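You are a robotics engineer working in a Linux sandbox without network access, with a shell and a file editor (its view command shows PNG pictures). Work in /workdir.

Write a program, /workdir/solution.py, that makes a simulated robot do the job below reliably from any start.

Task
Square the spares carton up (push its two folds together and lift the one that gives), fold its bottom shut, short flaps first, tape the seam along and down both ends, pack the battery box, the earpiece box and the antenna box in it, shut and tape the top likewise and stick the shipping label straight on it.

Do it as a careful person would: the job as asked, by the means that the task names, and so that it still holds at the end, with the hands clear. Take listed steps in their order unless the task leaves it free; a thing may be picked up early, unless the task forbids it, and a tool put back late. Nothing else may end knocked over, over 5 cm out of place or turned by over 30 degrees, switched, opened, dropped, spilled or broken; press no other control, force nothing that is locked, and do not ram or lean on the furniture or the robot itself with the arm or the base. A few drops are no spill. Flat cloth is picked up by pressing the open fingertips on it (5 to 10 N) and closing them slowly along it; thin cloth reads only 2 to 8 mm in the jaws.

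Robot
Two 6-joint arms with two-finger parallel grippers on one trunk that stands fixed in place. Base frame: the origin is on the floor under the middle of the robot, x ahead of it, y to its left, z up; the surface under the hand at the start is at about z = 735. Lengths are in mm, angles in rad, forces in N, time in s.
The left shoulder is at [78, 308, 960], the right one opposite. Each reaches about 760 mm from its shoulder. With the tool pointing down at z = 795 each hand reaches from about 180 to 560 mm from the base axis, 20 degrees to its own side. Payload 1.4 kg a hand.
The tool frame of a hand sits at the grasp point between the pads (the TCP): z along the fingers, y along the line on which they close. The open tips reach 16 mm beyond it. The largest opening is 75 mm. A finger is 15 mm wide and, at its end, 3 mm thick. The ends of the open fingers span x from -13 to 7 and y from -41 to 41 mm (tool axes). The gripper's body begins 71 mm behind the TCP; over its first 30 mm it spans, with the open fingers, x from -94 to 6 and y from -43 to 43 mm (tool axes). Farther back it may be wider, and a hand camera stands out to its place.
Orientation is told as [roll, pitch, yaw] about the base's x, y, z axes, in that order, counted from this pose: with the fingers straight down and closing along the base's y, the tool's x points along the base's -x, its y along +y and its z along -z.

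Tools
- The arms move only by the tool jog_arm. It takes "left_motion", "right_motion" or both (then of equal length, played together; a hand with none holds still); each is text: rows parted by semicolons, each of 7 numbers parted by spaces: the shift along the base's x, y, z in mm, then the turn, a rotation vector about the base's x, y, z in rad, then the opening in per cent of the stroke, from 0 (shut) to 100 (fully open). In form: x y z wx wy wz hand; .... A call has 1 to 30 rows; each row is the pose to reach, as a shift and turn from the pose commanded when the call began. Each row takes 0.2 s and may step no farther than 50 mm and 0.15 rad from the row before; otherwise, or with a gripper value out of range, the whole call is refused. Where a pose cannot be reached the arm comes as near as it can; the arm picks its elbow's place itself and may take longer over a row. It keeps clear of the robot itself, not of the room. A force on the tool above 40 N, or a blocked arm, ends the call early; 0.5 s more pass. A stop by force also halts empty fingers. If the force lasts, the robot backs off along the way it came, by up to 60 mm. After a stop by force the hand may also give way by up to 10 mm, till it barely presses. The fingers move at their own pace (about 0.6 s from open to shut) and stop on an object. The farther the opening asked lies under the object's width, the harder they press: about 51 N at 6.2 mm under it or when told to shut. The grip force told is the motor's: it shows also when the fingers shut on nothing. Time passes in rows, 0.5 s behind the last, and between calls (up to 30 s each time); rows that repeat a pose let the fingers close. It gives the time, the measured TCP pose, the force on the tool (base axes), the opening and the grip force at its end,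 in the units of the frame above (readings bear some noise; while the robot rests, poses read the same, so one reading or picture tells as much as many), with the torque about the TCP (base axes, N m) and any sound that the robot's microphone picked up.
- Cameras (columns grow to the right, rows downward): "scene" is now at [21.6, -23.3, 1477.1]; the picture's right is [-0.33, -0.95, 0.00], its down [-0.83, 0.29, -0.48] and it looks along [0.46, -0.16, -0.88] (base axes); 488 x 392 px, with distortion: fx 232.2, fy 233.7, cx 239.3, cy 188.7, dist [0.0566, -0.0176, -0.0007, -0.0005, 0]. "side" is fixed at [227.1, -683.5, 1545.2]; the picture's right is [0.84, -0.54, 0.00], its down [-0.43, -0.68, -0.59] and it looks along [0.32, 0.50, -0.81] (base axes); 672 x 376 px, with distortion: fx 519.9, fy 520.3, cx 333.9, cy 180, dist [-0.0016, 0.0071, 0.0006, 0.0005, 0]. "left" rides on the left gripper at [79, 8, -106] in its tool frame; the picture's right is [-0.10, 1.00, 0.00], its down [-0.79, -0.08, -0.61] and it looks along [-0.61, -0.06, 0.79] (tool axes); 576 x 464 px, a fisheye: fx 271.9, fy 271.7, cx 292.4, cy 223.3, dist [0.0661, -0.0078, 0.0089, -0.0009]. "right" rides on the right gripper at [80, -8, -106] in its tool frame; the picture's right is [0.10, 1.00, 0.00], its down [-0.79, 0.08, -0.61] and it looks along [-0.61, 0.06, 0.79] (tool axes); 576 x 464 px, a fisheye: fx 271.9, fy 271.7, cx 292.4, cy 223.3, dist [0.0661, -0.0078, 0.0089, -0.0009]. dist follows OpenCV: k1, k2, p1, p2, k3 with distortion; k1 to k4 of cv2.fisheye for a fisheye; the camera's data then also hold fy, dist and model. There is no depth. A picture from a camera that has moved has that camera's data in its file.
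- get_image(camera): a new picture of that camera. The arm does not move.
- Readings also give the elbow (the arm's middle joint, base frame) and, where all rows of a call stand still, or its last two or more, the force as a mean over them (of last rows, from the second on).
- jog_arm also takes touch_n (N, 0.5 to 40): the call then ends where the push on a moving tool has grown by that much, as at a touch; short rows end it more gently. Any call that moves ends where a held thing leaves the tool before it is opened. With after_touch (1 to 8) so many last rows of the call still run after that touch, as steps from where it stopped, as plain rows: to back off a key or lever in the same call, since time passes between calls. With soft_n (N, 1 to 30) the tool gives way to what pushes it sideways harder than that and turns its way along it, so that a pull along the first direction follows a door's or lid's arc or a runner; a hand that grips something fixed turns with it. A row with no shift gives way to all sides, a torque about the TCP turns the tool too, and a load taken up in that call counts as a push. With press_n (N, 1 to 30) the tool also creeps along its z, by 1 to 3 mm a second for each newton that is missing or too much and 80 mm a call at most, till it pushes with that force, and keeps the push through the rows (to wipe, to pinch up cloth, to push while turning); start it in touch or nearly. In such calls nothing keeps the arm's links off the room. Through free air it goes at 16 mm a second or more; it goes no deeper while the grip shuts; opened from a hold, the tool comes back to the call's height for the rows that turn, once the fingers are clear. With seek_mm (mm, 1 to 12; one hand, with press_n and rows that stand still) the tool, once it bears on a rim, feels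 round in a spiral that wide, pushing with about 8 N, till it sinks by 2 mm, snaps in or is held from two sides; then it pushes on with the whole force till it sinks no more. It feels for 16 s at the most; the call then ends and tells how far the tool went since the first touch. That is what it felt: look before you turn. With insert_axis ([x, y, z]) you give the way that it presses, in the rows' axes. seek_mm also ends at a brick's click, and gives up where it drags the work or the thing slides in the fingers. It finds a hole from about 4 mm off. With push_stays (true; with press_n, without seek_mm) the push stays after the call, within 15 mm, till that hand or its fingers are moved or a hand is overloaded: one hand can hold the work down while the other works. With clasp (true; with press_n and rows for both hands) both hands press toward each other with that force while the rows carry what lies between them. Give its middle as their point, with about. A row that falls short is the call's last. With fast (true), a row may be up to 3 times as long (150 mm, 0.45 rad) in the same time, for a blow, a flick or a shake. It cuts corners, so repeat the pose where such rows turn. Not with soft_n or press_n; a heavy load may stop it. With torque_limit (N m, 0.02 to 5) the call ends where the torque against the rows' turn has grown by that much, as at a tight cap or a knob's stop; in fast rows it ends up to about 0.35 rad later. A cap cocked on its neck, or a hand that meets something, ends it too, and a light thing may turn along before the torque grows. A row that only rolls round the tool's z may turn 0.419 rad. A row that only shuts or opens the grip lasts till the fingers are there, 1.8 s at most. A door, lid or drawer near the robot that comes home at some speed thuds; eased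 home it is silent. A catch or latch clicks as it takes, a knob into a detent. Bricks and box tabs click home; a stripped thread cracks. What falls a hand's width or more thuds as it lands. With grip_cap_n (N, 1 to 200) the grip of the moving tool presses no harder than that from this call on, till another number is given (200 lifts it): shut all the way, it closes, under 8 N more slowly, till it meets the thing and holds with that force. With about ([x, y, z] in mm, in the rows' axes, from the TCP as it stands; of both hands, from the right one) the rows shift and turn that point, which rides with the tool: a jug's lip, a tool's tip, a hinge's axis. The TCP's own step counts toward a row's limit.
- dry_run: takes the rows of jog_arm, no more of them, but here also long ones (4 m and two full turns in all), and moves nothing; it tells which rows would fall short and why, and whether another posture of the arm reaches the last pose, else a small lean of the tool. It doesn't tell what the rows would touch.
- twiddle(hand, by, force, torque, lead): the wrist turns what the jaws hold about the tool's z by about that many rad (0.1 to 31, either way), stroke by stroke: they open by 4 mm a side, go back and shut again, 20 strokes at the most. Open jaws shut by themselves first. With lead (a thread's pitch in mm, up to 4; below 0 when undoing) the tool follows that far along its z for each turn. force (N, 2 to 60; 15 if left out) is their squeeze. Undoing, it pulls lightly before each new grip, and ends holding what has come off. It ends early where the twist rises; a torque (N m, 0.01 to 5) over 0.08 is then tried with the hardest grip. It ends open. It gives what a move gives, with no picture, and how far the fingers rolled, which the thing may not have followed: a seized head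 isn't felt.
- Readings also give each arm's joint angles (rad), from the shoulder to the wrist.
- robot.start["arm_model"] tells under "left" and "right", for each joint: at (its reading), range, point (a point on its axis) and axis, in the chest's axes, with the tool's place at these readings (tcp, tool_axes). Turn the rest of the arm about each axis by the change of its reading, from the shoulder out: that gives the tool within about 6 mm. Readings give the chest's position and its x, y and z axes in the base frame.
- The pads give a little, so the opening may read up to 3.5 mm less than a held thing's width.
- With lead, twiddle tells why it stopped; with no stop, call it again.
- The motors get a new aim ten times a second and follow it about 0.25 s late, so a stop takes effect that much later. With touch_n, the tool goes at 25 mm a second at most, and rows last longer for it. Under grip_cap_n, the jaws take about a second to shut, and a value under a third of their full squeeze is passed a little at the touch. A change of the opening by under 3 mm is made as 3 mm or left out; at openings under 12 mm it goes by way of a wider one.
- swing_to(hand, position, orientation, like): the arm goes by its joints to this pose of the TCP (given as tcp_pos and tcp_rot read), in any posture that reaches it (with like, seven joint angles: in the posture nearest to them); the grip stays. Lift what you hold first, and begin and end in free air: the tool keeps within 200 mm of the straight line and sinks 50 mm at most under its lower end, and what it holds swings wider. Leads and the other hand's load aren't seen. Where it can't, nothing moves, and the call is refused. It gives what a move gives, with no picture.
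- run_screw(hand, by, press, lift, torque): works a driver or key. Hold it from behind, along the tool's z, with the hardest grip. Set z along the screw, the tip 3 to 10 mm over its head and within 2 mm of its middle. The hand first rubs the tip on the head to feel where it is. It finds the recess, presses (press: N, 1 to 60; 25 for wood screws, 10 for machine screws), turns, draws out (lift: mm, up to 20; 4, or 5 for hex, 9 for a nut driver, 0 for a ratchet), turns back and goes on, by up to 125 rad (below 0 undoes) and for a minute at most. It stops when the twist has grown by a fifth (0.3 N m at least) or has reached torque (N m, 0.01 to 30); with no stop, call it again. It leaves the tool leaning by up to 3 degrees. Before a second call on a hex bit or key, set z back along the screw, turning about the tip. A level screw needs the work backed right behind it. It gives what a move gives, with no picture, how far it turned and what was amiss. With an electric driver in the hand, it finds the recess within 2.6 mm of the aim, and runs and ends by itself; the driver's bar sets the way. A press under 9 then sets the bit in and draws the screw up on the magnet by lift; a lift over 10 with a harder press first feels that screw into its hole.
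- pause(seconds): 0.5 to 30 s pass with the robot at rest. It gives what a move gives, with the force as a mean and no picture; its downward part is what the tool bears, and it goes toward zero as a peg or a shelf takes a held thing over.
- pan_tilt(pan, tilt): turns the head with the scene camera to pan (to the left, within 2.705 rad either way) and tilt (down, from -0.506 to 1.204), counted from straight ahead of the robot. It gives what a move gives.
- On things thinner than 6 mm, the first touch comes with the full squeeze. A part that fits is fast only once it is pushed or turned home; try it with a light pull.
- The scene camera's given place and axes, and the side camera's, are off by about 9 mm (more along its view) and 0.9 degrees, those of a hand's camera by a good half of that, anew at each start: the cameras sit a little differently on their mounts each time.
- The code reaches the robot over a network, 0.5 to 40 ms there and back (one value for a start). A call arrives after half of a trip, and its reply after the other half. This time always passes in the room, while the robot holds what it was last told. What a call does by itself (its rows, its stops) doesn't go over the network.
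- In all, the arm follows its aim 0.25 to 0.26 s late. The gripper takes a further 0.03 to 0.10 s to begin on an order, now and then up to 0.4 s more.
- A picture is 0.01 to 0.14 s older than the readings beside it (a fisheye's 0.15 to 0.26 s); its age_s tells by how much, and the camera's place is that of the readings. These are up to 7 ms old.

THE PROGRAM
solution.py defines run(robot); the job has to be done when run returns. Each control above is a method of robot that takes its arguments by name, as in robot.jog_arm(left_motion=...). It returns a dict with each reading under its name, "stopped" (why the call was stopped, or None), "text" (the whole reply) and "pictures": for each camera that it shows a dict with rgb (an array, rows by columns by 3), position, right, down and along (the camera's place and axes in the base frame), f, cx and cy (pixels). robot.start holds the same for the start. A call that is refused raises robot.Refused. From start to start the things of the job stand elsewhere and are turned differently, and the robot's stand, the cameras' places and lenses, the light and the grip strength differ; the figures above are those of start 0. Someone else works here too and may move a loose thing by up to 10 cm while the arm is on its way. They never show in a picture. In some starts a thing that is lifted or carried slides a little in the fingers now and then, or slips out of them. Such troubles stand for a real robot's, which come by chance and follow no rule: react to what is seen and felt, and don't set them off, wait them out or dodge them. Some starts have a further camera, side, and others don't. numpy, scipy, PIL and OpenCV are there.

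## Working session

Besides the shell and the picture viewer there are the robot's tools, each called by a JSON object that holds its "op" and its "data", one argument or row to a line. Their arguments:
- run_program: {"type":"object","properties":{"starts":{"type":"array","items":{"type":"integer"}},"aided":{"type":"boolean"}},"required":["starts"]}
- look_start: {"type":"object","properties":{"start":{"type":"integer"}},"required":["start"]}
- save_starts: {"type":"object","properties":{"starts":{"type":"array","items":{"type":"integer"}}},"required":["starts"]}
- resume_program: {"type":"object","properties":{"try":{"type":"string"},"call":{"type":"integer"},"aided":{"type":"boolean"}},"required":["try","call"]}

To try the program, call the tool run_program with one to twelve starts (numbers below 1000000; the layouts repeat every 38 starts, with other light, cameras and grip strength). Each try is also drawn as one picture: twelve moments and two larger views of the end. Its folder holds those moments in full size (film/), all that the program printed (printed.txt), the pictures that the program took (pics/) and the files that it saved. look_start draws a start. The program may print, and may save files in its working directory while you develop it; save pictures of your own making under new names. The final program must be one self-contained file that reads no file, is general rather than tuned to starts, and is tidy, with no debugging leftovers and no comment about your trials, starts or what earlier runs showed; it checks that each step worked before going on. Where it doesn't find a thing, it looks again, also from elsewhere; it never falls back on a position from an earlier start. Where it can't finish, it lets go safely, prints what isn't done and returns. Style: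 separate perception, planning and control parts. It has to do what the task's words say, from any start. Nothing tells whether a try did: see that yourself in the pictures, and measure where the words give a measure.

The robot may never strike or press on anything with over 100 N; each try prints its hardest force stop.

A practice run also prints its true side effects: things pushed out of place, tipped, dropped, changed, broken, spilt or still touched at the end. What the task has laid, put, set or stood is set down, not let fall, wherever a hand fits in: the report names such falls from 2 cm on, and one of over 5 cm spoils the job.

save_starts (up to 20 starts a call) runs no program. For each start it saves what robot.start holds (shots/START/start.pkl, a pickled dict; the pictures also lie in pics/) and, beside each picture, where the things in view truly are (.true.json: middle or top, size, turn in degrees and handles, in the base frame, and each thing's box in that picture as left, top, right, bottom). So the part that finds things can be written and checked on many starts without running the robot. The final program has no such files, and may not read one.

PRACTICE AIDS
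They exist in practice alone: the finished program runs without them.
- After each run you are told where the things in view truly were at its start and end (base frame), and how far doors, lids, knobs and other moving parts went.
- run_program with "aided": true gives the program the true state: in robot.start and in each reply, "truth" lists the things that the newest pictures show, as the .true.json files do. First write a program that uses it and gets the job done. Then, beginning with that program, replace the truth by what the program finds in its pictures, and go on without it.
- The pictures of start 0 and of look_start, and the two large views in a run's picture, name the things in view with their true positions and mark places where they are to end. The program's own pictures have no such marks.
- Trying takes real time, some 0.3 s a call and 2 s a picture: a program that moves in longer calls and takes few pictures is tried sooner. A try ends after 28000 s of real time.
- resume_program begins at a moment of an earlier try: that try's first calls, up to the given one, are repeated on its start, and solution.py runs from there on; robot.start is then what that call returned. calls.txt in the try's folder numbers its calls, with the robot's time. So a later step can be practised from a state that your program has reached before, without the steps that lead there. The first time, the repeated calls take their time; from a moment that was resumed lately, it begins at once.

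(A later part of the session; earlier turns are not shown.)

{"op": "run_program", "data": {
  "starts": [34,5,28,3015,3024,3025,3026,3027,3028,3029,3031,3033],
  "aided": true
}}

```text
start 34: the program ran to its end; ended at 574 s after 291 calls; force stops 0; side effects: ship carton front bottom is still touched; picture: runs/133_start34/film.png
truly, at the start (base frame, mm): spares carton middle [447.0, -221.0, 737.0], turned -91.0 degrees; battery box middle [378.0, 4.0, 749.0], turned 106.0 degrees; spares carton inside top [402.0, -220.0, 823.0], turned -91.0 degrees; earpiece box middle [489.0, 42.0, 751.0], turned 53.0 degrees; antenna box middle [380.0, 157.0, 748.0], turned 142.0 degrees; shipping label middle [611.0, 47.0, 810.0], turned -66.0 degrees; spares carton front bottom flap middle [353.0, -218.0, 737.0], turned to 0.0 degrees (shut 90.0, open 0.0); spares carton left bottom flap middle [358.0, -183.0, 744.0], turned to 0.0 degrees (shut 90.0, open 0.0); spares carton left wall middle [448.0, -186.0, 744.0], turned to 2.0 degrees (shut 90.0, open 0.0); spares carton back bottom flap middle [349.0, -388.0, 747.0], turned to 0.0 degrees (shut 90.0, open 0.0); spares carton back wall middle [443.0, -391.0, 747.0], turned to 178.0 degrees (shut 90.0, open 0.0); spares carton right bottom flap middle [352.0, -423.0, 740.0], turned to -0.0 degrees (shut 90.0, open 0.0); spares carton left top flap middle [538.0, -188.0, 744.0], turned to 0.0 degrees (shut 90.0, open 0.0); spares carton front top flap middle [541.0, -223.0, 737.0], turned to 0.0 degrees (shut 90.0, open 0.0); spares carton right wall middle [442.0, -426.0, 740.0], turned to 2.0 degrees (shut 90.0, open 0.0); spares carton back top flap middle [536.0, -393.0, 747.0], turned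 to 0.0 degrees (shut 90.0, open 0.0)
truly, at the end (base frame, mm): spares carton middle [492.0, -200.0, 871.0], turned -56.0 degrees; battery box middle [346.0, 119.0, 749.0], turned 105.0 degrees; spares carton inside top [564.0, -152.0, 916.0], turned -56.0 degrees; earpiece box middle [535.0, 141.0, 751.0], turned 91.0 degrees; antenna box middle [422.0, 167.0, 748.0], turned 112.0 degrees; shipping label middle [612.0, 47.0, 810.0], turned -66.0 degrees; spares carton left bottom flap middle [520.0, -85.0, 920.0], turned to 87.9 degrees (shut 90.0, open 0.0); spares carton left wall middle [496.0, -49.0, 871.0], turned to 90.5 degrees (shut 90.0, open 0.0); spares carton front bottom flap middle [511.0, -187.0, 959.0], turned to 31.9 degrees (shut 90.0, open 0.0); spares carton left top flap middle [496.0, -49.0, 781.0], turned to -0.0 degrees (shut 90.0, open 0.0); spares carton front top flap middle [491.0, -200.0, 778.0], turned to -1.1 degrees (shut 90.0, open 0.0); spares carton back bottom flap middle [607.0, -121.0, 948.0], turned to 52.2 degrees (shut 90.0, open 0.0); spares carton right bottom flap middle [607.0, -217.0, 920.0], turned to 87.0 degrees (shut 90.0, open 0.0); spares carton back wall middle [635.0, -102.0, 871.0], turned to 89.5 degrees (shut 90.0, open 0.0); spares carton back top flap middle [632.0, -105.0, 778.0], turned to 5.2 degrees (shut 90.0, open 0.0); spares carton right wall middle [631.0, -252.0, 871.0], turned to 90.5 degrees (shut 90.0, open 0.0)
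truly, parts that move: spares carton front bottom flap turns from 90 (shut) to 0 (open) degrees: 0 at the start, -0.4 to 59.8 on the way, 31.9 at the end; spares carton left bottom flap turns from 90 (shut) to 0 (open) degrees: 0 at the start, -1.5 to 143.9 on the way, 87.9 at the end; spares carton left wall turns from 90 (shut) to 0 (open) degrees: 2 at the start, 2 to 132.7 on the way, 90.5 at the end; spares carton back bottom flap turns from 90 (shut) to 0 (open) degrees: 0 at the start, -11.3 to 90.3 on the way, 52.2 at the end; spares carton back wall turns from 90 (shut) to 0 (open) degrees: 178 at the start, 47.3 to 178 on the way, 89.5 at the end; spares carton right bottom flap turns from 90 (shut) to 0 (open) degrees: -0 at the start, -0 to 142.1 on the way, 87 at the end; spares carton left top flap turns from 90 (shut) to 0 (open) degrees: 0 at the start, 0 to 0 on the way, -0 at the end; spares carton front top flap turns from 90 (shut) to 0 (open) degrees: 0 at the start, -2.8 to 3.1 on the way, -1.1 at the end
#268 Trouble: the fingertips slipped off the front flap.
#279 Trouble: the fingertips slipped off the front flap.
#290 Trouble: the fingertips slipped off the front flap.

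start 5: the program ran to its end; ended at 1134 s after 575 calls; force stops 0; side effects: none; picture: runs/133_start5/film.png
truly, at the start (base frame, mm): spares carton middle [450.0, -145.0, 737.0], turned -90.0 degrees; battery box middle [317.0, 175.0, 749.0], turned -114.0 degrees; spares carton inside top [405.0, -145.0, 823.0], turned -90.0 degrees; earpiece box middle [499.0, 41.0, 751.0], turned -142.0 degrees; antenna box middle [459.0, 160.0, 748.0], turned 20.0 degrees; shipping label middle [600.0, 100.0, 810.0], turned -90.0 degrees; spares carton left bottom flap middle [360.0, -110.0, 744.0], turned to 0.0 degrees (shut 90.0, open 0.0); spares carton front bottom flap middle [356.0, -145.0, 737.0], turned to 0.0 degrees (shut 90.0, open 0.0); spares carton left wall middle [450.0, -110.0, 744.0], turned to 2.0 degrees (shut 90.0, open 0.0); spares carton back bottom flap middle [356.0, -315.0, 747.0], turned to 0.0 degrees (shut 90.0, open 0.0); spares carton left top flap middle [540.0, -110.0, 744.0], turned to 0.0 degrees (shut 90.0, open 0.0); spares carton back wall middle [450.0, -315.0, 747.0], turned to 178.0 degrees (shut 90.0, open 0.0); spares carton right bottom flap middle [360.0, -350.0, 740.0], turned to -0.0 degrees (shut 90.0, open 0.0); spares carton front top flap middle [544.0, -145.0, 737.0], turned to 0.0 degrees (shut 90.0, open 0.0); label feeder middle [626.0, 100.0, 772.0], turned -90.0 degrees; spares carton right wall middle [450.0, -350.0, 740.0], turned to 2.0 degrees (shut 90.0, open 0.0)
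truly, at the end (base frame, mm): spares carton middle [536.0, -100.0, 787.0], turned -43.0 degrees; battery box middle [447.0, -217.0, 755.0], turned -43.0 degrees; spares carton inside top [477.0, -164.0, 743.0], turned -43.0 degrees; earpiece box middle [528.0, -133.0, 757.0], turned 142.0 degrees; antenna box middle [480.0, -171.0, 755.0], turned -41.0 degrees; shipping label middle [511.0, -133.0, 841.0], turned -133.0 degrees; red tape gun middle [466.0, -568.0, 764.0], turned 11.0 degrees; spares carton back wall middle [422.0, -231.0, 787.0], turned to 92.1 degrees (shut 90.0, open 0.0); spares carton back top flap middle [451.0, -200.0, 838.0], turned to 90.2 degrees (shut 90.0, open 0.0); spares carton right top flap middle [536.0, -220.0, 834.0], turned to 90.1 degrees (shut 90.0, open 0.0)
truly, parts that move: spares carton left bottom flap turns from 90 (shut) to 0 (open) degrees: 0 at the start, -1.5 to 145.1 on the way, 89.7 at the end; spares carton front bottom flap turns from 90 (shut) to 0 (open) degrees: 0 at the start, -0.1 to 90.3 on the way, 90 at the end; spares carton left wall turns from 90 (shut) to 0 (open) degrees: 2 at the start, 2 to 135 on the way, 87.9 at the end; spares carton back bottom flap turns from 90 (shut) to 0 (open) degrees: 0 at the start, -10.3 to 90.3 on the way, 90 at the end; spares carton left top flap turns from 90 (shut) to 0 (open) degrees: 0 at the start, 0 to 145.1 on the way, 89.9 at the end; spares carton back wall turns from 90 (shut) to 0 (open) degrees: 178 at the start, 45 to 178 on the way, 92.1 at the end; spares carton right bottom flap turns from 90 (shut) to 0 (open) degrees: -0 at the start, -0 to 141.2 on the way, 89.7 at the end; spares carton front top flap turns from 90 (shut) to 0 (open) degrees: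 0 at the start, -2.4 to 90.3 on the way, 90.1 at the end

start 28: the program ran to its end; ended at 1150 s after 565 calls; force stops 0; side effects: none; picture: runs/133_start28/film.png
truly, at the start (base frame, mm): spares carton middle [432.0, -117.0, 737.0], turned -75.0 degrees; battery box middle [319.0, 130.0, 749.0], turned -111.0 degrees; spares carton inside top [389.0, -129.0, 823.0], turned -75.0 degrees; earpiece box middle [474.0, 83.0, 751.0], turned -88.0 degrees; antenna box middle [442.0, 235.0, 748.0], turned -121.0 degrees; shipping label middle [645.0, 165.0, 810.0], turned -118.0 degrees; spares carton left bottom flap middle [336.0, -107.0, 744.0], turned to 0.0 degrees (shut 90.0, open 0.0); spares carton front bottom flap middle [342.0, -142.0, 737.0], turned to 0.0 degrees (shut 90.0, open 0.0); spares carton left wall middle [423.0, -83.0, 744.0], turned to 2.0 degrees (shut 90.0, open 0.0); spares carton back bottom flap middle [386.0, -306.0, 747.0], turned to 0.0 degrees (shut 90.0, open 0.0); spares carton left top flap middle [510.0, -60.0, 744.0], turned to 0.0 degrees (shut 90.0, open 0.0); spares carton back wall middle [477.0, -281.0, 747.0], turned to 178.0 degrees (shut 90.0, open 0.0); spares carton front top flap middle [523.0, -92.0, 737.0], turned to 0.0 degrees (shut 90.0, open 0.0); spares carton back top flap middle [567.0, -256.0, 747.0], turned to 0.0 degrees (shut 90.0, open 0.0)
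truly, at the end (base frame, mm): spares carton middle [548.0, -93.0, 787.0], turned -44.0 degrees; battery box middle [455.0, -202.0, 755.0], turned -47.0 degrees; spares carton inside top [488.0, -156.0, 743.0], turned -44.0 degrees; earpiece box middle [539.0, -124.0, 757.0], turned -43.0 degrees; antenna box middle [493.0, -159.0, 755.0], turned 138.0 degrees; shipping label middle [521.0, -121.0, 840.0], turned -133.0 degrees; red tape gun middle [514.0, -488.0, 764.0], turned 12.0 degrees; spares carton back wall middle [427.0, -218.0, 787.0], turned to 89.3 degrees (shut 90.0, open 0.0); spares carton back top flap middle [456.0, -186.0, 838.0], turned to 90.2 degrees (shut 90.0, open 0.0); spares carton right top flap middle [545.0, -209.0, 834.0], turned to 90.0 degrees (shut 90.0, open 0.0)
truly, parts that move: spares carton left bottom flap turns from 90 (shut) to 0 (open) degrees: 0 at the start, -1.5 to 141.1 on the way, 89.7 at the end; spares carton front bottom flap turns from 90 (shut) to 0 (open) degrees: 0 at the start, -0.5 to 90.3 on the way, 90 at the end; spares carton left wall turns from 90 (shut) to 0 (open) degrees: 2 at the start, 2 to 135 on the way, 90.7 at the end; spares carton back bottom flap turns from 90 (shut) to 0 (open) degrees: 0 at the start, -10.7 to 90.3 on the way, 90 at the end; spares carton left top flap turns from 90 (shut) to 0 (open) degrees: 0 at the start, 0 to 150.1 on the way, 91.3 at the end; spares carton back wall turns from 90 (shut) to 0 (open) degrees: 178 at the start, 45 to 178 on the way, 89.3 at the end; spares carton front top flap turns from 90 (shut) to 0 (open) degrees: 0 at the start, -3.5 to 90.3 on the way, 90.3 at the end; spares carton back top flap turns from 90 (shut) to 0 (open) degrees: 0 at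 the start, -3.4 to 90.3 on the way, 90.2 at the end

start 3015: the program ran to its end; ended at 1208 s after 631 calls; force stops 0; side effects: none; picture: runs/133_start3015/film.png
truly, at the start (base frame, mm): spares carton middle [488.0, -232.0, 737.0], turned -110.0 degrees; battery box middle [403.0, 66.0, 749.0], turned 146.0 degrees; spares carton inside top [446.0, -216.0, 823.0], turned -110.0 degrees; earpiece box middle [523.0, 9.0, 751.0], turned -160.0 degrees; antenna box middle [650.0, 102.0, 748.0], turned -4.0 degrees; shipping label middle [654.0, -9.0, 810.0], turned -105.0 degrees; spares carton front bottom flap middle [400.0, -199.0, 737.0], turned to 0.0 degrees (shut 90.0, open 0.0); spares carton left bottom flap middle [415.0, -168.0, 744.0], turned to 0.0 degrees (shut 90.0, open 0.0); spares carton left wall middle [500.0, -199.0, 744.0], turned to 2.0 degrees (shut 90.0, open 0.0); spares carton back bottom flap middle [341.0, -359.0, 747.0], turned to 0.0 degrees (shut 90.0, open 0.0); spares carton back wall middle [429.0, -391.0, 747.0], turned to 178.0 degrees (shut 90.0, open 0.0); spares carton right bottom flap middle [332.0, -393.0, 740.0], turned to -0.0 degrees (shut 90.0, open 0.0); spares carton left top flap middle [584.0, -230.0, 744.0], turned to 0.0 degrees (shut 90.0, open 0.0); spares carton front top flap middle [576.0, -264.0, 737.0], turned to 0.0 degrees (shut 90.0, open 0.0); spares carton back top flap middle [517.0, -424.0, 747.0], turned to 0.0 degrees (shut 90.0, open 0.0); label feeder middle [679.0, -16.0, 772.0], turned -105.0 degrees
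truly, at the end (base frame, mm): spares carton middle [538.0, -126.0, 787.0], turned -44.0 degrees; battery box middle [447.0, -240.0, 755.0], turned 136.0 degrees; spares carton inside top [479.0, -189.0, 743.0], turned -44.0 degrees; earpiece box middle [525.0, -156.0, 757.0], turned 144.0 degrees; antenna box middle [473.0, -190.0, 755.0], turned -41.0 degrees; shipping label middle [512.0, -156.0, 840.0], turned -136.0 degrees; spares carton back wall middle [421.0, -254.0, 787.0], turned to 91.2 degrees (shut 90.0, open 0.0); spares carton back top flap middle [451.0, -223.0, 838.0], turned to 90.2 degrees (shut 90.0, open 0.0); red tape gun middle [589.0, -551.0, 764.0], turned 11.0 degrees; spares carton right top flap middle [536.0, -245.0, 834.0], turned to 90.0 degrees (shut 90.0, open 0.0); spares carton right wall middle [568.0, -274.0, 787.0], turned to 88.8 degrees (shut 90.0, open 0.0); spares carton back bottom flap middle [451.0, -223.0, 737.0], turned to 90.0 degrees (shut 90.0, open 0.0)
truly, parts that move: spares carton front bottom flap turns from 90 (shut) to 0 (open) degrees: 0 at the start, -0.6 to 90.3 on the way, 90 at the end; spares carton left bottom flap turns from 90 (shut) to 0 (open) degrees: 0 at the start, -0.1 to 146.6 on the way, 89.7 at the end; spares carton left wall turns from 90 (shut) to 0 (open) degrees: 2 at the start, 2 to 134.9 on the way, 88.8 at the end; spares carton back bottom flap turns from 90 (shut) to 0 (open) degrees: 0 at the start, -10.8 to 90.3 on the way, 90 at the end; spares carton back wall turns from 90 (shut) to 0 (open) degrees: 178 at the start, 45.1 to 178 on the way, 91.2 at the end; spares carton right bottom flap turns from 90 (shut) to 0 (open) degrees: -0 at the start, -0 to 144.1 on the way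, 89.7 at the end; spares carton left top flap turns from 90 (shut) to 0 (open) degrees: 0 at the start, 0 to 143.4 on the way, 90 at the end; spares carton front top flap turns from 90 (shut) to 0 (open) degrees: 0 at the start, -2.9 to 90.3 on the way, 90.3 at the end
#409 Trouble: the left arm has no room to drag the earpiece box.

start 3024: the program ran to its end; ended at 1180 s after 600 calls; force stops 0; side effects: none; picture: runs/133_start3024/film.png
truly, at the start (base frame, mm): spares carton middle [389.0, -172.0, 737.0], turned -84.0 degrees; battery box middle [391.0, 19.0, 749.0], turned 104.0 degrees; spares carton inside top [345.0, -176.0, 823.0], turned -84.0 degrees; earpiece box middle [530.0, 144.0, 751.0], turned -97.0 degrees; antenna box middle [401.0, 154.0, 748.0], turned 104.0 degrees; shipping label middle [634.0, 22.0, 810.0], turned -104.0 degrees; spares carton front bottom flap middle [296.0, -181.0, 737.0], turned to 0.0 degrees (shut 90.0, open 0.0); spares carton left bottom flap middle [296.0, -145.0, 744.0], turned to 0.0 degrees (shut 90.0, open 0.0); spares carton left wall middle [386.0, -137.0, 744.0], turned to 2.0 degrees (shut 90.0, open 0.0); spares carton back bottom flap middle [312.0, -350.0, 747.0], turned to 0.0 degrees (shut 90.0, open 0.0); spares carton back wall middle [406.0, -341.0, 747.0], turned to 178.0 degrees (shut 90.0, open 0.0); spares carton right bottom flap middle [320.0, -384.0, 740.0], turned to -0.0 degrees (shut 90.0, open 0.0); spares carton right wall middle [409.0, -376.0, 740.0], turned to 2.0 degrees (shut 90.0, open 0.0); spares carton left top flap middle [475.0, -128.0, 744.0], turned to 0.0 degrees (shut 90.0, open 0.0); spares carton front top flap middle [483.0, -163.0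, 737.0], turned to 0.0 degrees (shut 90.0, open 0.0); spares carton back top flap middle [499.0, -332.0, 747.0], turned to 0.0 degrees (shut 90.0, open 0.0)
truly, at the end (base frame, mm): spares carton middle [541.0, -124.0, 787.0], turned -43.0 degrees; battery box middle [448.0, -236.0, 755.0], turned 136.0 degrees; spares carton inside top [481.0, -187.0, 743.0], turned -43.0 degrees; earpiece box middle [536.0, -156.0, 757.0], turned -43.0 degrees; antenna box middle [477.0, -187.0, 755.0], turned 138.0 degrees; shipping label middle [514.0, -153.0, 840.0], turned -135.0 degrees; spares carton back wall middle [421.0, -250.0, 787.0], turned to 90.1 degrees (shut 90.0, open 0.0); spares carton back top flap middle [451.0, -219.0, 838.0], turned to 90.3 degrees (shut 90.0, open 0.0); red tape gun middle [602.0, -542.0, 764.0], turned 6.0 degrees; spares carton right top flap middle [538.0, -241.0, 833.0], turned to 91.5 degrees (shut 90.0, open 0.0); spares carton right wall middle [570.0, -271.0, 787.0], turned to 89.9 degrees (shut 90.0, open 0.0); spares carton back bottom flap middle [451.0, -219.0, 737.0], turned to 90.0 degrees (shut 90.0, open 0.0)
truly, parts that move: spares carton front bottom flap turns from 90 (shut) to 0 (open) degrees: 0 at the start, -0.6 to 90.3 on the way, 90 at the end; spares carton left bottom flap turns from 90 (shut) to 0 (open) degrees: 0 at the start, -1.4 to 144.6 on the way, 89.7 at the end; spares carton left wall turns from 90 (shut) to 0 (open) degrees: 2 at the start, 2 to 135 on the way, 89.9 at the end; spares carton back bottom flap turns from 90 (shut) to 0 (open) degrees: 0 at the start, -10.9 to 90.3 on the way, 90 at the end; spares carton back wall turns from 90 (shut) to 0 (open) degrees: 178 at the start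, 45 to 178 on the way, 90.1 at the end; spares carton right bottom flap turns from 90 (shut) to 0 (open) degrees: -0 at the start, -0 to 142.7 on the way, 89.7 at the end; spares carton right wall turns from 90 (shut) to 0 (open) degrees: 2 at the start, 2 to 135 on the way, 89.9 at the end; spares carton left top flap turns from 90 (shut) to 0 (open) degrees: 0 at the start, 0 to 151.5 on the way, 92.3 at the end

start 3025: the program ran to its end; ended at 1111 s after 558 calls; force stops 0; side effects: none; picture: runs/133_start3025/film.png
truly, at the start (base frame, mm): spares carton middle [400.0, -95.0, 737.0], turned -90.0 degrees; battery box middle [295.0, 110.0, 749.0], turned 0.0 degrees; spares carton inside top [355.0, -95.0, 823.0], turned -90.0 degrees; earpiece box middle [443.0, 87.0, 751.0], turned -73.0 degrees; antenna box middle [368.0, 259.0, 748.0], turned 5.0 degrees; shipping label middle [550.0, 150.0, 810.0], turned -90.0 degrees; spares carton back wall middle [400.0, -265.0, 747.0], turned to 178.0 degrees (shut 90.0, open 0.0); spares carton front bottom flap middle [306.0, -95.0, 737.0], turned to 0.0 degrees (shut 90.0, open 0.0); spares carton back bottom flap middle [306.0, -265.0, 747.0], turned to 0.0 degrees (shut 90.0, open 0.0); spares carton left wall middle [400.0, -60.0, 744.0], turned to 2.0 degrees (shut 90.0, open 0.0); spares carton left bottom flap middle [310.0, -60.0, 744.0], turned to 0.0 degrees (shut 90.0, open 0.0); spares carton right wall middle [400.0, -300.0, 740.0], turned to 2.0 degrees (shut 90.0, open 0.0); spares carton right bottom flap middle [310.0, -300.0, 740.0], turned to -0.0 degrees (shut 90.0, open 0.0); spares carton front top flap middle [494.0, -95.0, 737.0], turned to 0.0 degrees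 (shut 90.0, open 0.0); spares carton back top flap middle [494.0, -265.0, 747.0], turned to 0.0 degrees (shut 90.0, open 0.0); spares carton left top flap middle [490.0, -60.0, 744.0], turned to 0.0 degrees (shut 90.0, open 0.0)
truly, at the end (base frame, mm): spares carton middle [540.0, -90.0, 787.0], turned -44.0 degrees; battery box middle [442.0, -198.0, 755.0], turned -44.0 degrees; spares carton inside top [480.0, -152.0, 743.0], turned -44.0 degrees; earpiece box middle [528.0, -115.0, 757.0], turned -44.0 degrees; antenna box middle [476.0, -150.0, 755.0], turned -43.0 degrees; shipping label middle [507.0, -119.0, 840.0], turned -135.0 degrees; red tape gun middle [424.0, -527.0, 764.0], turned 11.0 degrees; label feeder middle [576.0, 150.0, 772.0], turned -90.0 degrees; spares carton back wall middle [415.0, -210.0, 787.0], turned to 88.0 degrees (shut 90.0, open 0.0); spares carton back top flap middle [445.0, -179.0, 838.0], turned to 90.2 degrees (shut 90.0, open 0.0); spares carton right top flap middle [535.0, -204.0, 834.0], turned to 90.0 degrees (shut 90.0, open 0.0)
truly, parts that move: spares carton back wall turns from 90 (shut) to 0 (open) degrees: 178 at the start, 45 to 178 on the way, 88 at the end; spares carton front bottom flap turns from 90 (shut) to 0 (open) degrees: 0 at the start, -0.8 to 90.3 on the way, 90 at the end; spares carton back bottom flap turns from 90 (shut) to 0 (open) degrees: 0 at the start, -10.6 to 90.3 on the way, 90 at the end; spares carton left wall turns from 90 (shut) to 0 (open) degrees: 2 at the start, 2 to 135 on the way, 92 at the end; spares carton left bottom flap turns from 90 (shut) to 0 (open) degrees: 0 at the start, -1.5 to 147.2 on the way, 89.7 at the end; spares carton right wall turns from 90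 (shut) to 0 (open) degrees: 2 at the start, 2 to 135 on the way, 92 at the end; spares carton right bottom flap turns from 90 (shut) to 0 (open) degrees: -0 at the start, -0 to 144.5 on the way, 89.7 at the end; spares carton front top flap turns from 90 (shut) to 0 (open) degrees: 0 at the start, -2.4 to 90.3 on the way, 90.3 at the end

start 3026: the program ran to its end; ended at 1102 s after 565 calls; force stops 0; side effects: none; picture: runs/133_start3026/film.png
truly, at the start (base frame, mm): spares carton middle [450.0, -195.0, 737.0], turned -90.0 degrees; battery box middle [461.0, 121.0, 749.0], turned -107.0 degrees; spares carton inside top [405.0, -195.0, 823.0], turned -90.0 degrees; earpiece box middle [509.0, -30.0, 751.0], turned 95.0 degrees; antenna box middle [310.0, 107.0, 748.0], turned 128.0 degrees; shipping label middle [600.0, 50.0, 810.0], turned -90.0 degrees; spares carton left bottom flap middle [360.0, -160.0, 744.0], turned to 0.0 degrees (shut 90.0, open 0.0); spares carton front bottom flap middle [356.0, -195.0, 737.0], turned to 0.0 degrees (shut 90.0, open 0.0); spares carton left wall middle [450.0, -160.0, 744.0], turned to 2.0 degrees (shut 90.0, open 0.0); spares carton back bottom flap middle [356.0, -365.0, 747.0], turned to 0.0 degrees (shut 90.0, open 0.0); spares carton back wall middle [450.0, -365.0, 747.0], turned to 178.0 degrees (shut 90.0, open 0.0); spares carton right bottom flap middle [360.0, -400.0, 740.0], turned to -0.0 degrees (shut 90.0, open 0.0); spares carton left top flap middle [540.0, -160.0, 744.0], turned to 0.0 degrees (shut 90.0, open 0.0); spares carton front top flap middle [544.0, -195.0, 737.0], turned to 0.0 degrees (shut 90.0, open 0.0); spares carton right wall middle [450.0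, -400.0, 740.0], turned to 2.0 degrees (shut 90.0, open 0.0); spares carton back top flap middle [544.0, -365.0, 747.0], turned to 0.0 degrees (shut 90.0, open 0.0)
truly, at the end (base frame, mm): spares carton middle [538.0, -124.0, 787.0], turned -43.0 degrees; battery box middle [450.0, -240.0, 755.0], turned -43.0 degrees; spares carton inside top [480.0, -188.0, 743.0], turned -43.0 degrees; earpiece box middle [530.0, -155.0, 757.0], turned 140.0 degrees; antenna box middle [476.0, -191.0, 755.0], turned 140.0 degrees; shipping label middle [514.0, -155.0, 840.0], turned -134.0 degrees; red tape gun middle [461.0, -617.0, 764.0], turned 11.0 degrees; spares carton back wall middle [424.0, -255.0, 787.0], turned to 91.8 degrees (shut 90.0, open 0.0); spares carton back top flap middle [454.0, -223.0, 838.0], turned to 90.2 degrees (shut 90.0, open 0.0); spares carton right top flap middle [538.0, -244.0, 834.0], turned to 90.0 degrees (shut 90.0, open 0.0); spares carton right wall middle [571.0, -272.0, 787.0], turned to 88.2 degrees (shut 90.0, open 0.0); spares carton back bottom flap middle [454.0, -223.0, 737.0], turned to 90.0 degrees (shut 90.0, open 0.0)
truly, parts that move: spares carton left bottom flap turns from 90 (shut) to 0 (open) degrees: 0 at the start, 0 to 145.6 on the way, 89.7 at the end; spares carton front bottom flap turns from 90 (shut) to 0 (open) degrees: 0 at the start, -0.2 to 90.3 on the way, 90 at the end; spares carton left wall turns from 90 (shut) to 0 (open) degrees: 2 at the start, 2 to 133.8 on the way, 88.2 at the end; spares carton back bottom flap turns from 90 (shut) to 0 (open) degrees: 0 at the start, -10.5 to 90.3 on the way, 90 at the end; spares carton back wall turns from 90 (shut) to 0 (open) degrees: 178 at the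 start, 46.2 to 178 on the way, 91.8 at the end; spares carton right bottom flap turns from 90 (shut) to 0 (open) degrees: -0 at the start, -0 to 147.5 on the way, 89.7 at the end; spares carton left top flap turns from 90 (shut) to 0 (open) degrees: 0 at the start, 0 to 143.4 on the way, 90 at the end; spares carton front top flap turns from 90 (shut) to 0 (open) degrees: 0 at the start, -2.7 to 90.3 on the way, 90.3 at the end

start 3027: the program ran to its end; ended at 1087 s after 551 calls; force stops 0; side effects: none; picture: runs/133_start3027/film.png
truly, at the start (base frame, mm): spares carton middle [384.0, -200.0, 737.0], turned -78.0 degrees; battery box middle [434.0, 163.0, 749.0], turned 146.0 degrees; spares carton inside top [341.0, -210.0, 823.0], turned -78.0 degrees; earpiece box middle [438.0, 7.0, 751.0], turned -88.0 degrees; antenna box middle [310.0, 36.0, 748.0], turned -66.0 degrees; shipping label middle [594.0, 106.0, 810.0], turned -94.0 degrees; spares carton left bottom flap middle [289.0, -185.0, 744.0], turned to 0.0 degrees (shut 90.0, open 0.0); spares carton front bottom flap middle [293.0, -220.0, 737.0], turned to 0.0 degrees (shut 90.0, open 0.0); spares carton left wall middle [377.0, -166.0, 744.0], turned to 2.0 degrees (shut 90.0, open 0.0); spares carton back bottom flap middle [329.0, -386.0, 747.0], turned to 0.0 degrees (shut 90.0, open 0.0); spares carton back wall middle [421.0, -366.0, 747.0], turned to 178.0 degrees (shut 90.0, open 0.0); spares carton left top flap middle [465.0, -147.0, 744.0], turned to 0.0 degrees (shut 90.0, open 0.0); spares carton front top flap middle [476.0, -180.0, 737.0], turned to 0.0 degrees (shut 90.0, open 0.0); spares carton back top flap middle [513.0, -346.0, 747.0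], turned to 0.0 degrees (shut 90.0, open 0.0); red tape gun middle [486.0, -557.0, 764.0], turned 4.0 degrees
truly, at the end (base frame, mm): spares carton middle [540.0, -120.0, 787.0], turned -42.0 degrees; battery box middle [454.0, -237.0, 755.0], turned 137.0 degrees; spares carton inside top [482.0, -185.0, 743.0], turned -42.0 degrees; earpiece box middle [533.0, -156.0, 757.0], turned -34.0 degrees; antenna box middle [478.0, -187.0, 755.0], turned -39.0 degrees; shipping label middle [514.0, -158.0, 840.0], turned -132.0 degrees; red tape gun middle [483.0, -554.0, 764.0], turned 5.0 degrees; spares carton back wall middle [428.0, -253.0, 787.0], turned to 91.8 degrees (shut 90.0, open 0.0); spares carton back top flap middle [457.0, -221.0, 838.0], turned to 90.2 degrees (shut 90.0, open 0.0); spares carton right top flap middle [542.0, -240.0, 834.0], turned to 90.0 degrees (shut 90.0, open 0.0); spares carton right wall middle [575.0, -267.0, 787.0], turned to 88.2 degrees (shut 90.0, open 0.0); spares carton back bottom flap middle [457.0, -221.0, 737.0], turned to 90.0 degrees (shut 90.0, open 0.0)
truly, parts that move: spares carton left bottom flap turns from 90 (shut) to 0 (open) degrees: 0 at the start, 0 to 144.9 on the way, 89.7 at the end; spares carton front bottom flap turns from 90 (shut) to 0 (open) degrees: 0 at the start, -0.2 to 90.3 on the way, 90 at the end; spares carton left wall turns from 90 (shut) to 0 (open) degrees: 2 at the start, 2 to 132.4 on the way, 88.2 at the end; spares carton back bottom flap turns from 90 (shut) to 0 (open) degrees: 0 at the start, -9.9 to 90.3 on the way, 90 at the end; spares carton back wall turns from 90 (shut) to 0 (open) degrees: 178 at the start, 47.6 to 178 on the way, 91.8 at the end; spares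 carton left top flap turns from 90 (shut) to 0 (open) degrees: 0 at the start, 0 to 146.5 on the way, 90 at the end; spares carton front top flap turns from 90 (shut) to 0 (open) degrees: 0 at the start, -2.3 to 90.3 on the way, 90.3 at the end; spares carton back top flap turns from 90 (shut) to 0 (open) degrees: 0 at the start, -2.7 to 90.3 on the way, 90.2 at the end

start 3028: the program ran to its end; ended at 1237 s after 631 calls; force stops 0; side effects: none; picture: runs/133_start3028/film.png
truly, at the start (base frame, mm): spares carton middle [500.0, -195.0, 737.0], turned -90.0 degrees; battery box middle [347.0, 57.0, 749.0], turned 64.0 degrees; spares carton inside top [455.0, -195.0, 823.0], turned -90.0 degrees; earpiece box middle [548.0, -11.0, 751.0], turned -172.0 degrees; antenna box middle [541.0, 149.0, 748.0], turned 157.0 degrees; shipping label middle [650.0, 50.0, 810.0], turned -90.0 degrees; spares carton left bottom flap middle [410.0, -160.0, 744.0], turned to 0.0 degrees (shut 90.0, open 0.0); spares carton front bottom flap middle [406.0, -195.0, 737.0], turned to 0.0 degrees (shut 90.0, open 0.0); spares carton back bottom flap middle [406.0, -365.0, 747.0], turned to 0.0 degrees (shut 90.0, open 0.0); spares carton left wall middle [500.0, -160.0, 744.0], turned to 2.0 degrees (shut 90.0, open 0.0); spares carton right bottom flap middle [410.0, -400.0, 740.0], turned to -0.0 degrees (shut 90.0, open 0.0); spares carton back wall middle [500.0, -365.0, 747.0], turned to 178.0 degrees (shut 90.0, open 0.0); label feeder middle [676.0, 50.0, 772.0], turned -90.0 degrees; spares carton left top flap middle [590.0, -160.0, 744.0], turned to 0.0 degrees (shut 90.0, open 0.0); spares carton right wall middle [500.0, -400.0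, 740.0], turned to 2.0 degrees (shut 90.0, open 0.0); spares carton front top flap middle [594.0, -195.0, 737.0], turned to 0.0 degrees (shut 90.0, open 0.0)
truly, at the end (base frame, mm): spares carton middle [538.0, -120.0, 787.0], turned -42.0 degrees; battery box middle [451.0, -238.0, 755.0], turned 138.0 degrees; spares carton inside top [480.0, -185.0, 743.0], turned -42.0 degrees; earpiece box middle [531.0, -152.0, 757.0], turned 140.0 degrees; antenna box middle [476.0, -189.0, 755.0], turned 139.0 degrees; shipping label middle [515.0, -155.0, 840.0], turned -133.0 degrees; red tape gun middle [510.0, -615.0, 764.0], turned 11.0 degrees; spares carton back wall middle [424.0, -251.0, 787.0], turned to 91.1 degrees (shut 90.0, open 0.0); spares carton back top flap middle [453.0, -219.0, 838.0], turned to 90.2 degrees (shut 90.0, open 0.0); spares carton right top flap middle [539.0, -239.0, 834.0], turned to 90.0 degrees (shut 90.0, open 0.0); spares carton right wall middle [572.0, -267.0, 787.0], turned to 88.9 degrees (shut 90.0, open 0.0); spares carton back bottom flap middle [453.0, -219.0, 737.0], turned to 90.0 degrees (shut 90.0, open 0.0)
truly, parts that move: spares carton left bottom flap turns from 90 (shut) to 0 (open) degrees: 0 at the start, -1.5 to 143.3 on the way, 89.7 at the end; spares carton front bottom flap turns from 90 (shut) to 0 (open) degrees: 0 at the start, -0.5 to 90.3 on the way, 90 at the end; spares carton back bottom flap turns from 90 (shut) to 0 (open) degrees: 0 at the start, -10.7 to 90.3 on the way, 90 at the end; spares carton left wall turns from 90 (shut) to 0 (open) degrees: 2 at the start, 2 to 135 on the way, 88.9 at the end; spares carton right bottom flap turns from 90 (shut) to 0 (open) degrees: -0 at the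 start, -0 to 147.1 on the way, 89.7 at the end; spares carton back wall turns from 90 (shut) to 0 (open) degrees: 178 at the start, 45 to 178 on the way, 91.1 at the end; spares carton left top flap turns from 90 (shut) to 0 (open) degrees: 0 at the start, 0 to 145.6 on the way, 90 at the end; spares carton right wall turns from 90 (shut) to 0 (open) degrees: 2 at the start, 2 to 135 on the way, 88.9 at the end
#85 Trouble: the battery box is not between the fingers.

start 3029: the program ran to its end; ended at 1191 s after 585 calls; force stops 0; side effects: none; picture: runs/133_start3029/film.png
truly, at the start (base frame, mm): spares carton middle [400.0, -195.0, 737.0], turned -90.0 degrees; battery box middle [413.0, -3.0, 749.0], turned -147.0 degrees; spares carton inside top [355.0, -195.0, 823.0], turned -90.0 degrees; earpiece box middle [492.0, 173.0, 751.0], turned 6.0 degrees; antenna box middle [275.0, 130.0, 748.0], turned -44.0 degrees; shipping label middle [550.0, 50.0, 810.0], turned -90.0 degrees; spares carton left bottom flap middle [310.0, -160.0, 744.0], turned to 0.0 degrees (shut 90.0, open 0.0); spares carton front bottom flap middle [306.0, -195.0, 737.0], turned to 0.0 degrees (shut 90.0, open 0.0); spares carton left wall middle [400.0, -160.0, 744.0], turned to 2.0 degrees (shut 90.0, open 0.0); spares carton back bottom flap middle [306.0, -365.0, 747.0], turned to 0.0 degrees (shut 90.0, open 0.0); spares carton back wall middle [400.0, -365.0, 747.0], turned to 178.0 degrees (shut 90.0, open 0.0); spares carton left top flap middle [490.0, -160.0, 744.0], turned to 0.0 degrees (shut 90.0, open 0.0); spares carton right bottom flap middle [310.0, -400.0, 740.0], turned to -0.0 degrees (shut 90.0, open 0.0); spares carton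 front top flap middle [494.0, -195.0, 737.0], turned to 0.0 degrees (shut 90.0, open 0.0); spares carton right wall middle [400.0, -400.0, 740.0], turned to 2.0 degrees (shut 90.0, open 0.0); spares carton back top flap middle [494.0, -365.0, 747.0], turned to 0.0 degrees (shut 90.0, open 0.0)
truly, at the end (base frame, mm): spares carton middle [537.0, -124.0, 787.0], turned -43.0 degrees; battery box middle [448.0, -240.0, 755.0], turned 137.0 degrees; spares carton inside top [478.0, -188.0, 743.0], turned -43.0 degrees; earpiece box middle [527.0, -153.0, 757.0], turned -40.0 degrees; antenna box middle [480.0, -193.0, 755.0], turned -41.0 degrees; shipping label middle [505.0, -158.0, 841.0], turned -134.0 degrees; red tape gun middle [419.0, -618.0, 764.0], turned 10.0 degrees; spares carton back wall middle [423.0, -255.0, 787.0], turned to 91.6 degrees (shut 90.0, open 0.0); spares carton back top flap middle [452.0, -223.0, 838.0], turned to 90.2 degrees (shut 90.0, open 0.0); spares carton right top flap middle [537.0, -243.0, 834.0], turned to 90.0 degrees (shut 90.0, open 0.0); spares carton right wall middle [570.0, -272.0, 787.0], turned to 88.4 degrees (shut 90.0, open 0.0); spares carton back bottom flap middle [452.0, -223.0, 737.0], turned to 90.0 degrees (shut 90.0, open 0.0)
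truly, parts that move: spares carton left bottom flap turns from 90 (shut) to 0 (open) degrees: 0 at the start, -0.1 to 146.2 on the way, 89.7 at the end; spares carton front bottom flap turns from 90 (shut) to 0 (open) degrees: 0 at the start, -0.9 to 90.3 on the way, 90 at the end; spares carton left wall turns from 90 (shut) to 0 (open) degrees: 2 at the start, 2 to 135 on the way, 88.4 at the end; spares carton back bottom flap turns from 90 (shut) to 0 (open) degrees: 0 at the start, -9.6 to 90.3 on the way, 90 at the end; spares carton back wall turns from 90 (shut) to 0 (open) degrees: 178 at the start, 45 to 178 on the way, 91.6 at the end; spares carton left top flap turns from 90 (shut) to 0 (open) degrees: 0 at the start, 0 to 146.7 on the way, 90 at the end; spares carton right bottom flap turns from 90 (shut) to 0 (open) degrees: -0 at the start, -0 to 145.7 on the way, 89.7 at the end; spares carton front top flap turns from 90 (shut) to 0 (open) degrees: 0 at the start, -1.7 to 90.3 on the way, 90.3 at the end

start 3031: the program ran to its end; ended at 1062 s after 533 calls; force stops 0; side effects: none; picture: runs/133_start3031/film.png
truly, at the start (base frame, mm): spares carton middle [474.0, -96.0, 737.0], turned -81.0 degrees; battery box middle [420.0, 120.0, 749.0], turned 82.0 degrees; spares carton inside top [430.0, -103.0, 823.0], turned -81.0 degrees; earpiece box middle [531.0, 117.0, 751.0], turned 64.0 degrees; antenna box middle [405.0, 250.0, 748.0], turned 76.0 degrees; shipping label middle [672.0, 184.0, 810.0], turned -61.0 degrees; spares carton left bottom flap middle [380.0, -75.0, 744.0], turned to 0.0 degrees (shut 90.0, open 0.0); spares carton front bottom flap middle [382.0, -110.0, 737.0], turned to 0.0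 degrees (shut 90.0, open 0.0); spares carton back bottom flap middle [408.0, -278.0, 747.0], turned to 0.0 degrees (shut 90.0, open 0.0); spares carton left wall middle [469.0, -61.0, 744.0], turned to 2.0 degrees (shut 90.0, open 0.0); spares carton right bottom flap middle [417.0, -312.0, 740.0], turned to -0.0 degrees (shut 90.0, open 0.0); spares carton back wall middle [501.0, -263.0, 747.0], turned to 178.0 degrees (shut 90.0, open 0.0); spares carton right wall middle [506.0, -298.0, 740.0], turned to 2.0 degrees (shut 90.0, open 0.0); spares carton left top flap middle [558.0, -47.0, 744.0], turned to 0.0 degrees (shut 90.0, open 0.0); spares carton front top flap middle [567.0, -81.0, 737.0], turned to 0.0 degrees (shut 90.0, open 0.0); spares carton back top flap middle [593.0, -249.0, 747.0], turned to 0.0 degrees (shut 90.0, open 0.0)
truly, at the end (base frame, mm): spares carton middle [541.0, -92.0, 787.0], turned -43.0 degrees; battery box middle [452.0, -208.0, 755.0], turned 137.0 degrees; spares carton inside top [482.0, -155.0, 743.0], turned -43.0 degrees; earpiece box middle [532.0, -123.0, 757.0], turned -39.0 degrees; antenna box middle [478.0, -159.0, 755.0], turned -40.0 degrees; shipping label middle [517.0, -125.0, 840.0], turned -135.0 degrees; red tape gun middle [526.0, -478.0, 764.0], turned 14.0 degrees; spares carton back wall middle [427.0, -223.0, 787.0], turned to 92.3 degrees (shut 90.0, open 0.0); spares carton back top flap middle [457.0, -191.0, 838.0], turned to 90.2 degrees (shut 90.0, open 0.0); spares carton right top flap middle [541.0, -212.0, 834.0], turned to 90.0 degrees (shut 90.0, open 0.0)
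truly, parts that move: spares carton left bottom flap turns from 90 (shut) to 0 (open) degrees: 0 at the start, 0 to 147.6 on the way, 89.7 at the end; spares carton front bottom flap turns from 90 (shut) to 0 (open) degrees: 0 at the start, -0.2 to 90.3 on the way, 90 at the end; spares carton back bottom flap turns from 90 (shut) to 0 (open) degrees: 0 at the start, -10.8 to 90.3 on the way, 90 at the end; spares carton left wall turns from 90 (shut) to 0 (open) degrees: 2 at the start, 2 to 135 on the way, 87.7 at the end; spares carton right bottom flap turns from 90 (shut) to 0 (open) degrees: -0 at the start, -0 to 147 on the way, 89.7 at the end; spares carton back wall turns from 90 (shut) to 0 (open) degrees: 178 at the start, 45 to 178 on the way, 92.3 at the end; spares carton right wall turns from 90 (shut) to 0 (open) degrees: 2 at the start, 2 to 135 on the way, 87.7 at the end; spares carton left top flap turns from 90 (shut) to 0 (open) degrees: 0 at the start, 0 to 148.9 on the way, 90.6 at the end

start 3033: the program ran to its end; ended at 1527 s after 784 calls; force stops 0; side effects: none; picture: runs/133_start3033/film.png
truly, at the start (base frame, mm): spares carton middle [511.0, -139.0, 737.0], turned -90.0 degrees; battery box middle [592.0, 181.0, 749.0], turned 49.0 degrees; spares carton inside top [466.0, -138.0, 823.0], turned -90.0 degrees; earpiece box middle [577.0, 54.0, 751.0], turned -124.0 degrees; antenna box middle [447.0, 90.0, 748.0], turned 91.0 degrees; shipping label middle [727.0, 145.0, 810.0], turned -81.0 degrees; spares carton left bottom flap middle [421.0, -103.0, 744.0], turned to 0.0 degrees (shut 90.0, open 0.0); spares carton front bottom flap middle [417.0, -138.0, 737.0], turned to 0.0 degrees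 (shut 90.0, open 0.0); spares carton left wall middle [511.0, -103.0, 744.0], turned to 2.0 degrees (shut 90.0, open 0.0); spares carton back bottom flap middle [416.0, -308.0, 747.0], turned to 0.0 degrees (shut 90.0, open 0.0); spares carton right bottom flap middle [420.0, -343.0, 740.0], turned to -0.0 degrees (shut 90.0, open 0.0); spares carton back wall middle [510.0, -308.0, 747.0], turned to 178.0 degrees (shut 90.0, open 0.0); spares carton left top flap middle [601.0, -104.0, 744.0], turned to 0.0 degrees (shut 90.0, open 0.0); spares carton right wall middle [510.0, -344.0, 740.0], turned to 2.0 degrees (shut 90.0, open 0.0); spares carton front top flap middle [605.0, -139.0, 737.0], turned to 0.0 degrees (shut 90.0, open 0.0); spares carton back top flap middle [604.0, -309.0, 747.0], turned to 0.0 degrees (shut 90.0, open 0.0)
truly, at the end (base frame, mm): spares carton middle [540.0, -92.0, 787.0], turned -41.0 degrees; battery box middle [452.0, -209.0, 755.0], turned -41.0 degrees; spares carton inside top [483.0, -158.0, 743.0], turned -41.0 degrees; earpiece box middle [530.0, -124.0, 757.0], turned 145.0 degrees; antenna box middle [472.0, -160.0, 755.0], turned 143.0 degrees; shipping label middle [507.0, -130.0, 840.0], turned -130.0 degrees; spares carton back wall middle [428.0, -225.0, 787.0], turned to 90.5 degrees (shut 90.0, open 0.0); spares carton back top flap middle [456.0, -192.0, 838.0], turned to 90.2 degrees (shut 90.0, open 0.0); spares carton right top flap middle [543.0, -210.0, 834.0], turned to 90.8 degrees (shut 90.0, open 0.0)
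truly, parts that move: spares carton left bottom flap turns from 90 (shut) to 0 (open) degrees: 0 at the start, -0.4 to 146.6 on the way, 89.7 at the end; spares carton front bottom flap turns from 90 (shut) to 0 (open) degrees: 0 at the start, -0.2 to 90.3 on the way, 90 at the end; spares carton left wall turns from 90 (shut) to 0 (open) degrees: 2 at the start, 2 to 135 on the way, 89.5 at the end; spares carton back bottom flap turns from 90 (shut) to 0 (open) degrees: 0 at the start, -10.2 to 90.3 on the way, 90 at the end; spares carton right bottom flap turns from 90 (shut) to 0 (open) degrees: -0 at the start, -0 to 147.4 on the way, 89.7 at the end; spares carton back wall turns from 90 (shut) to 0 (open) degrees: 178 at the start, 45 to 178 on the way, 90.5 at the end; spares carton left top flap turns from 90 (shut) to 0 (open) degrees: 0 at the start, 0 to 139.5 on the way, 90 at the end; spares carton right wall turns from 90 (shut) to 0 (open) degrees: 2 at the start, 2 to 135 on the way, 89.5 at the end
#297 Trouble: the tape tore.
```

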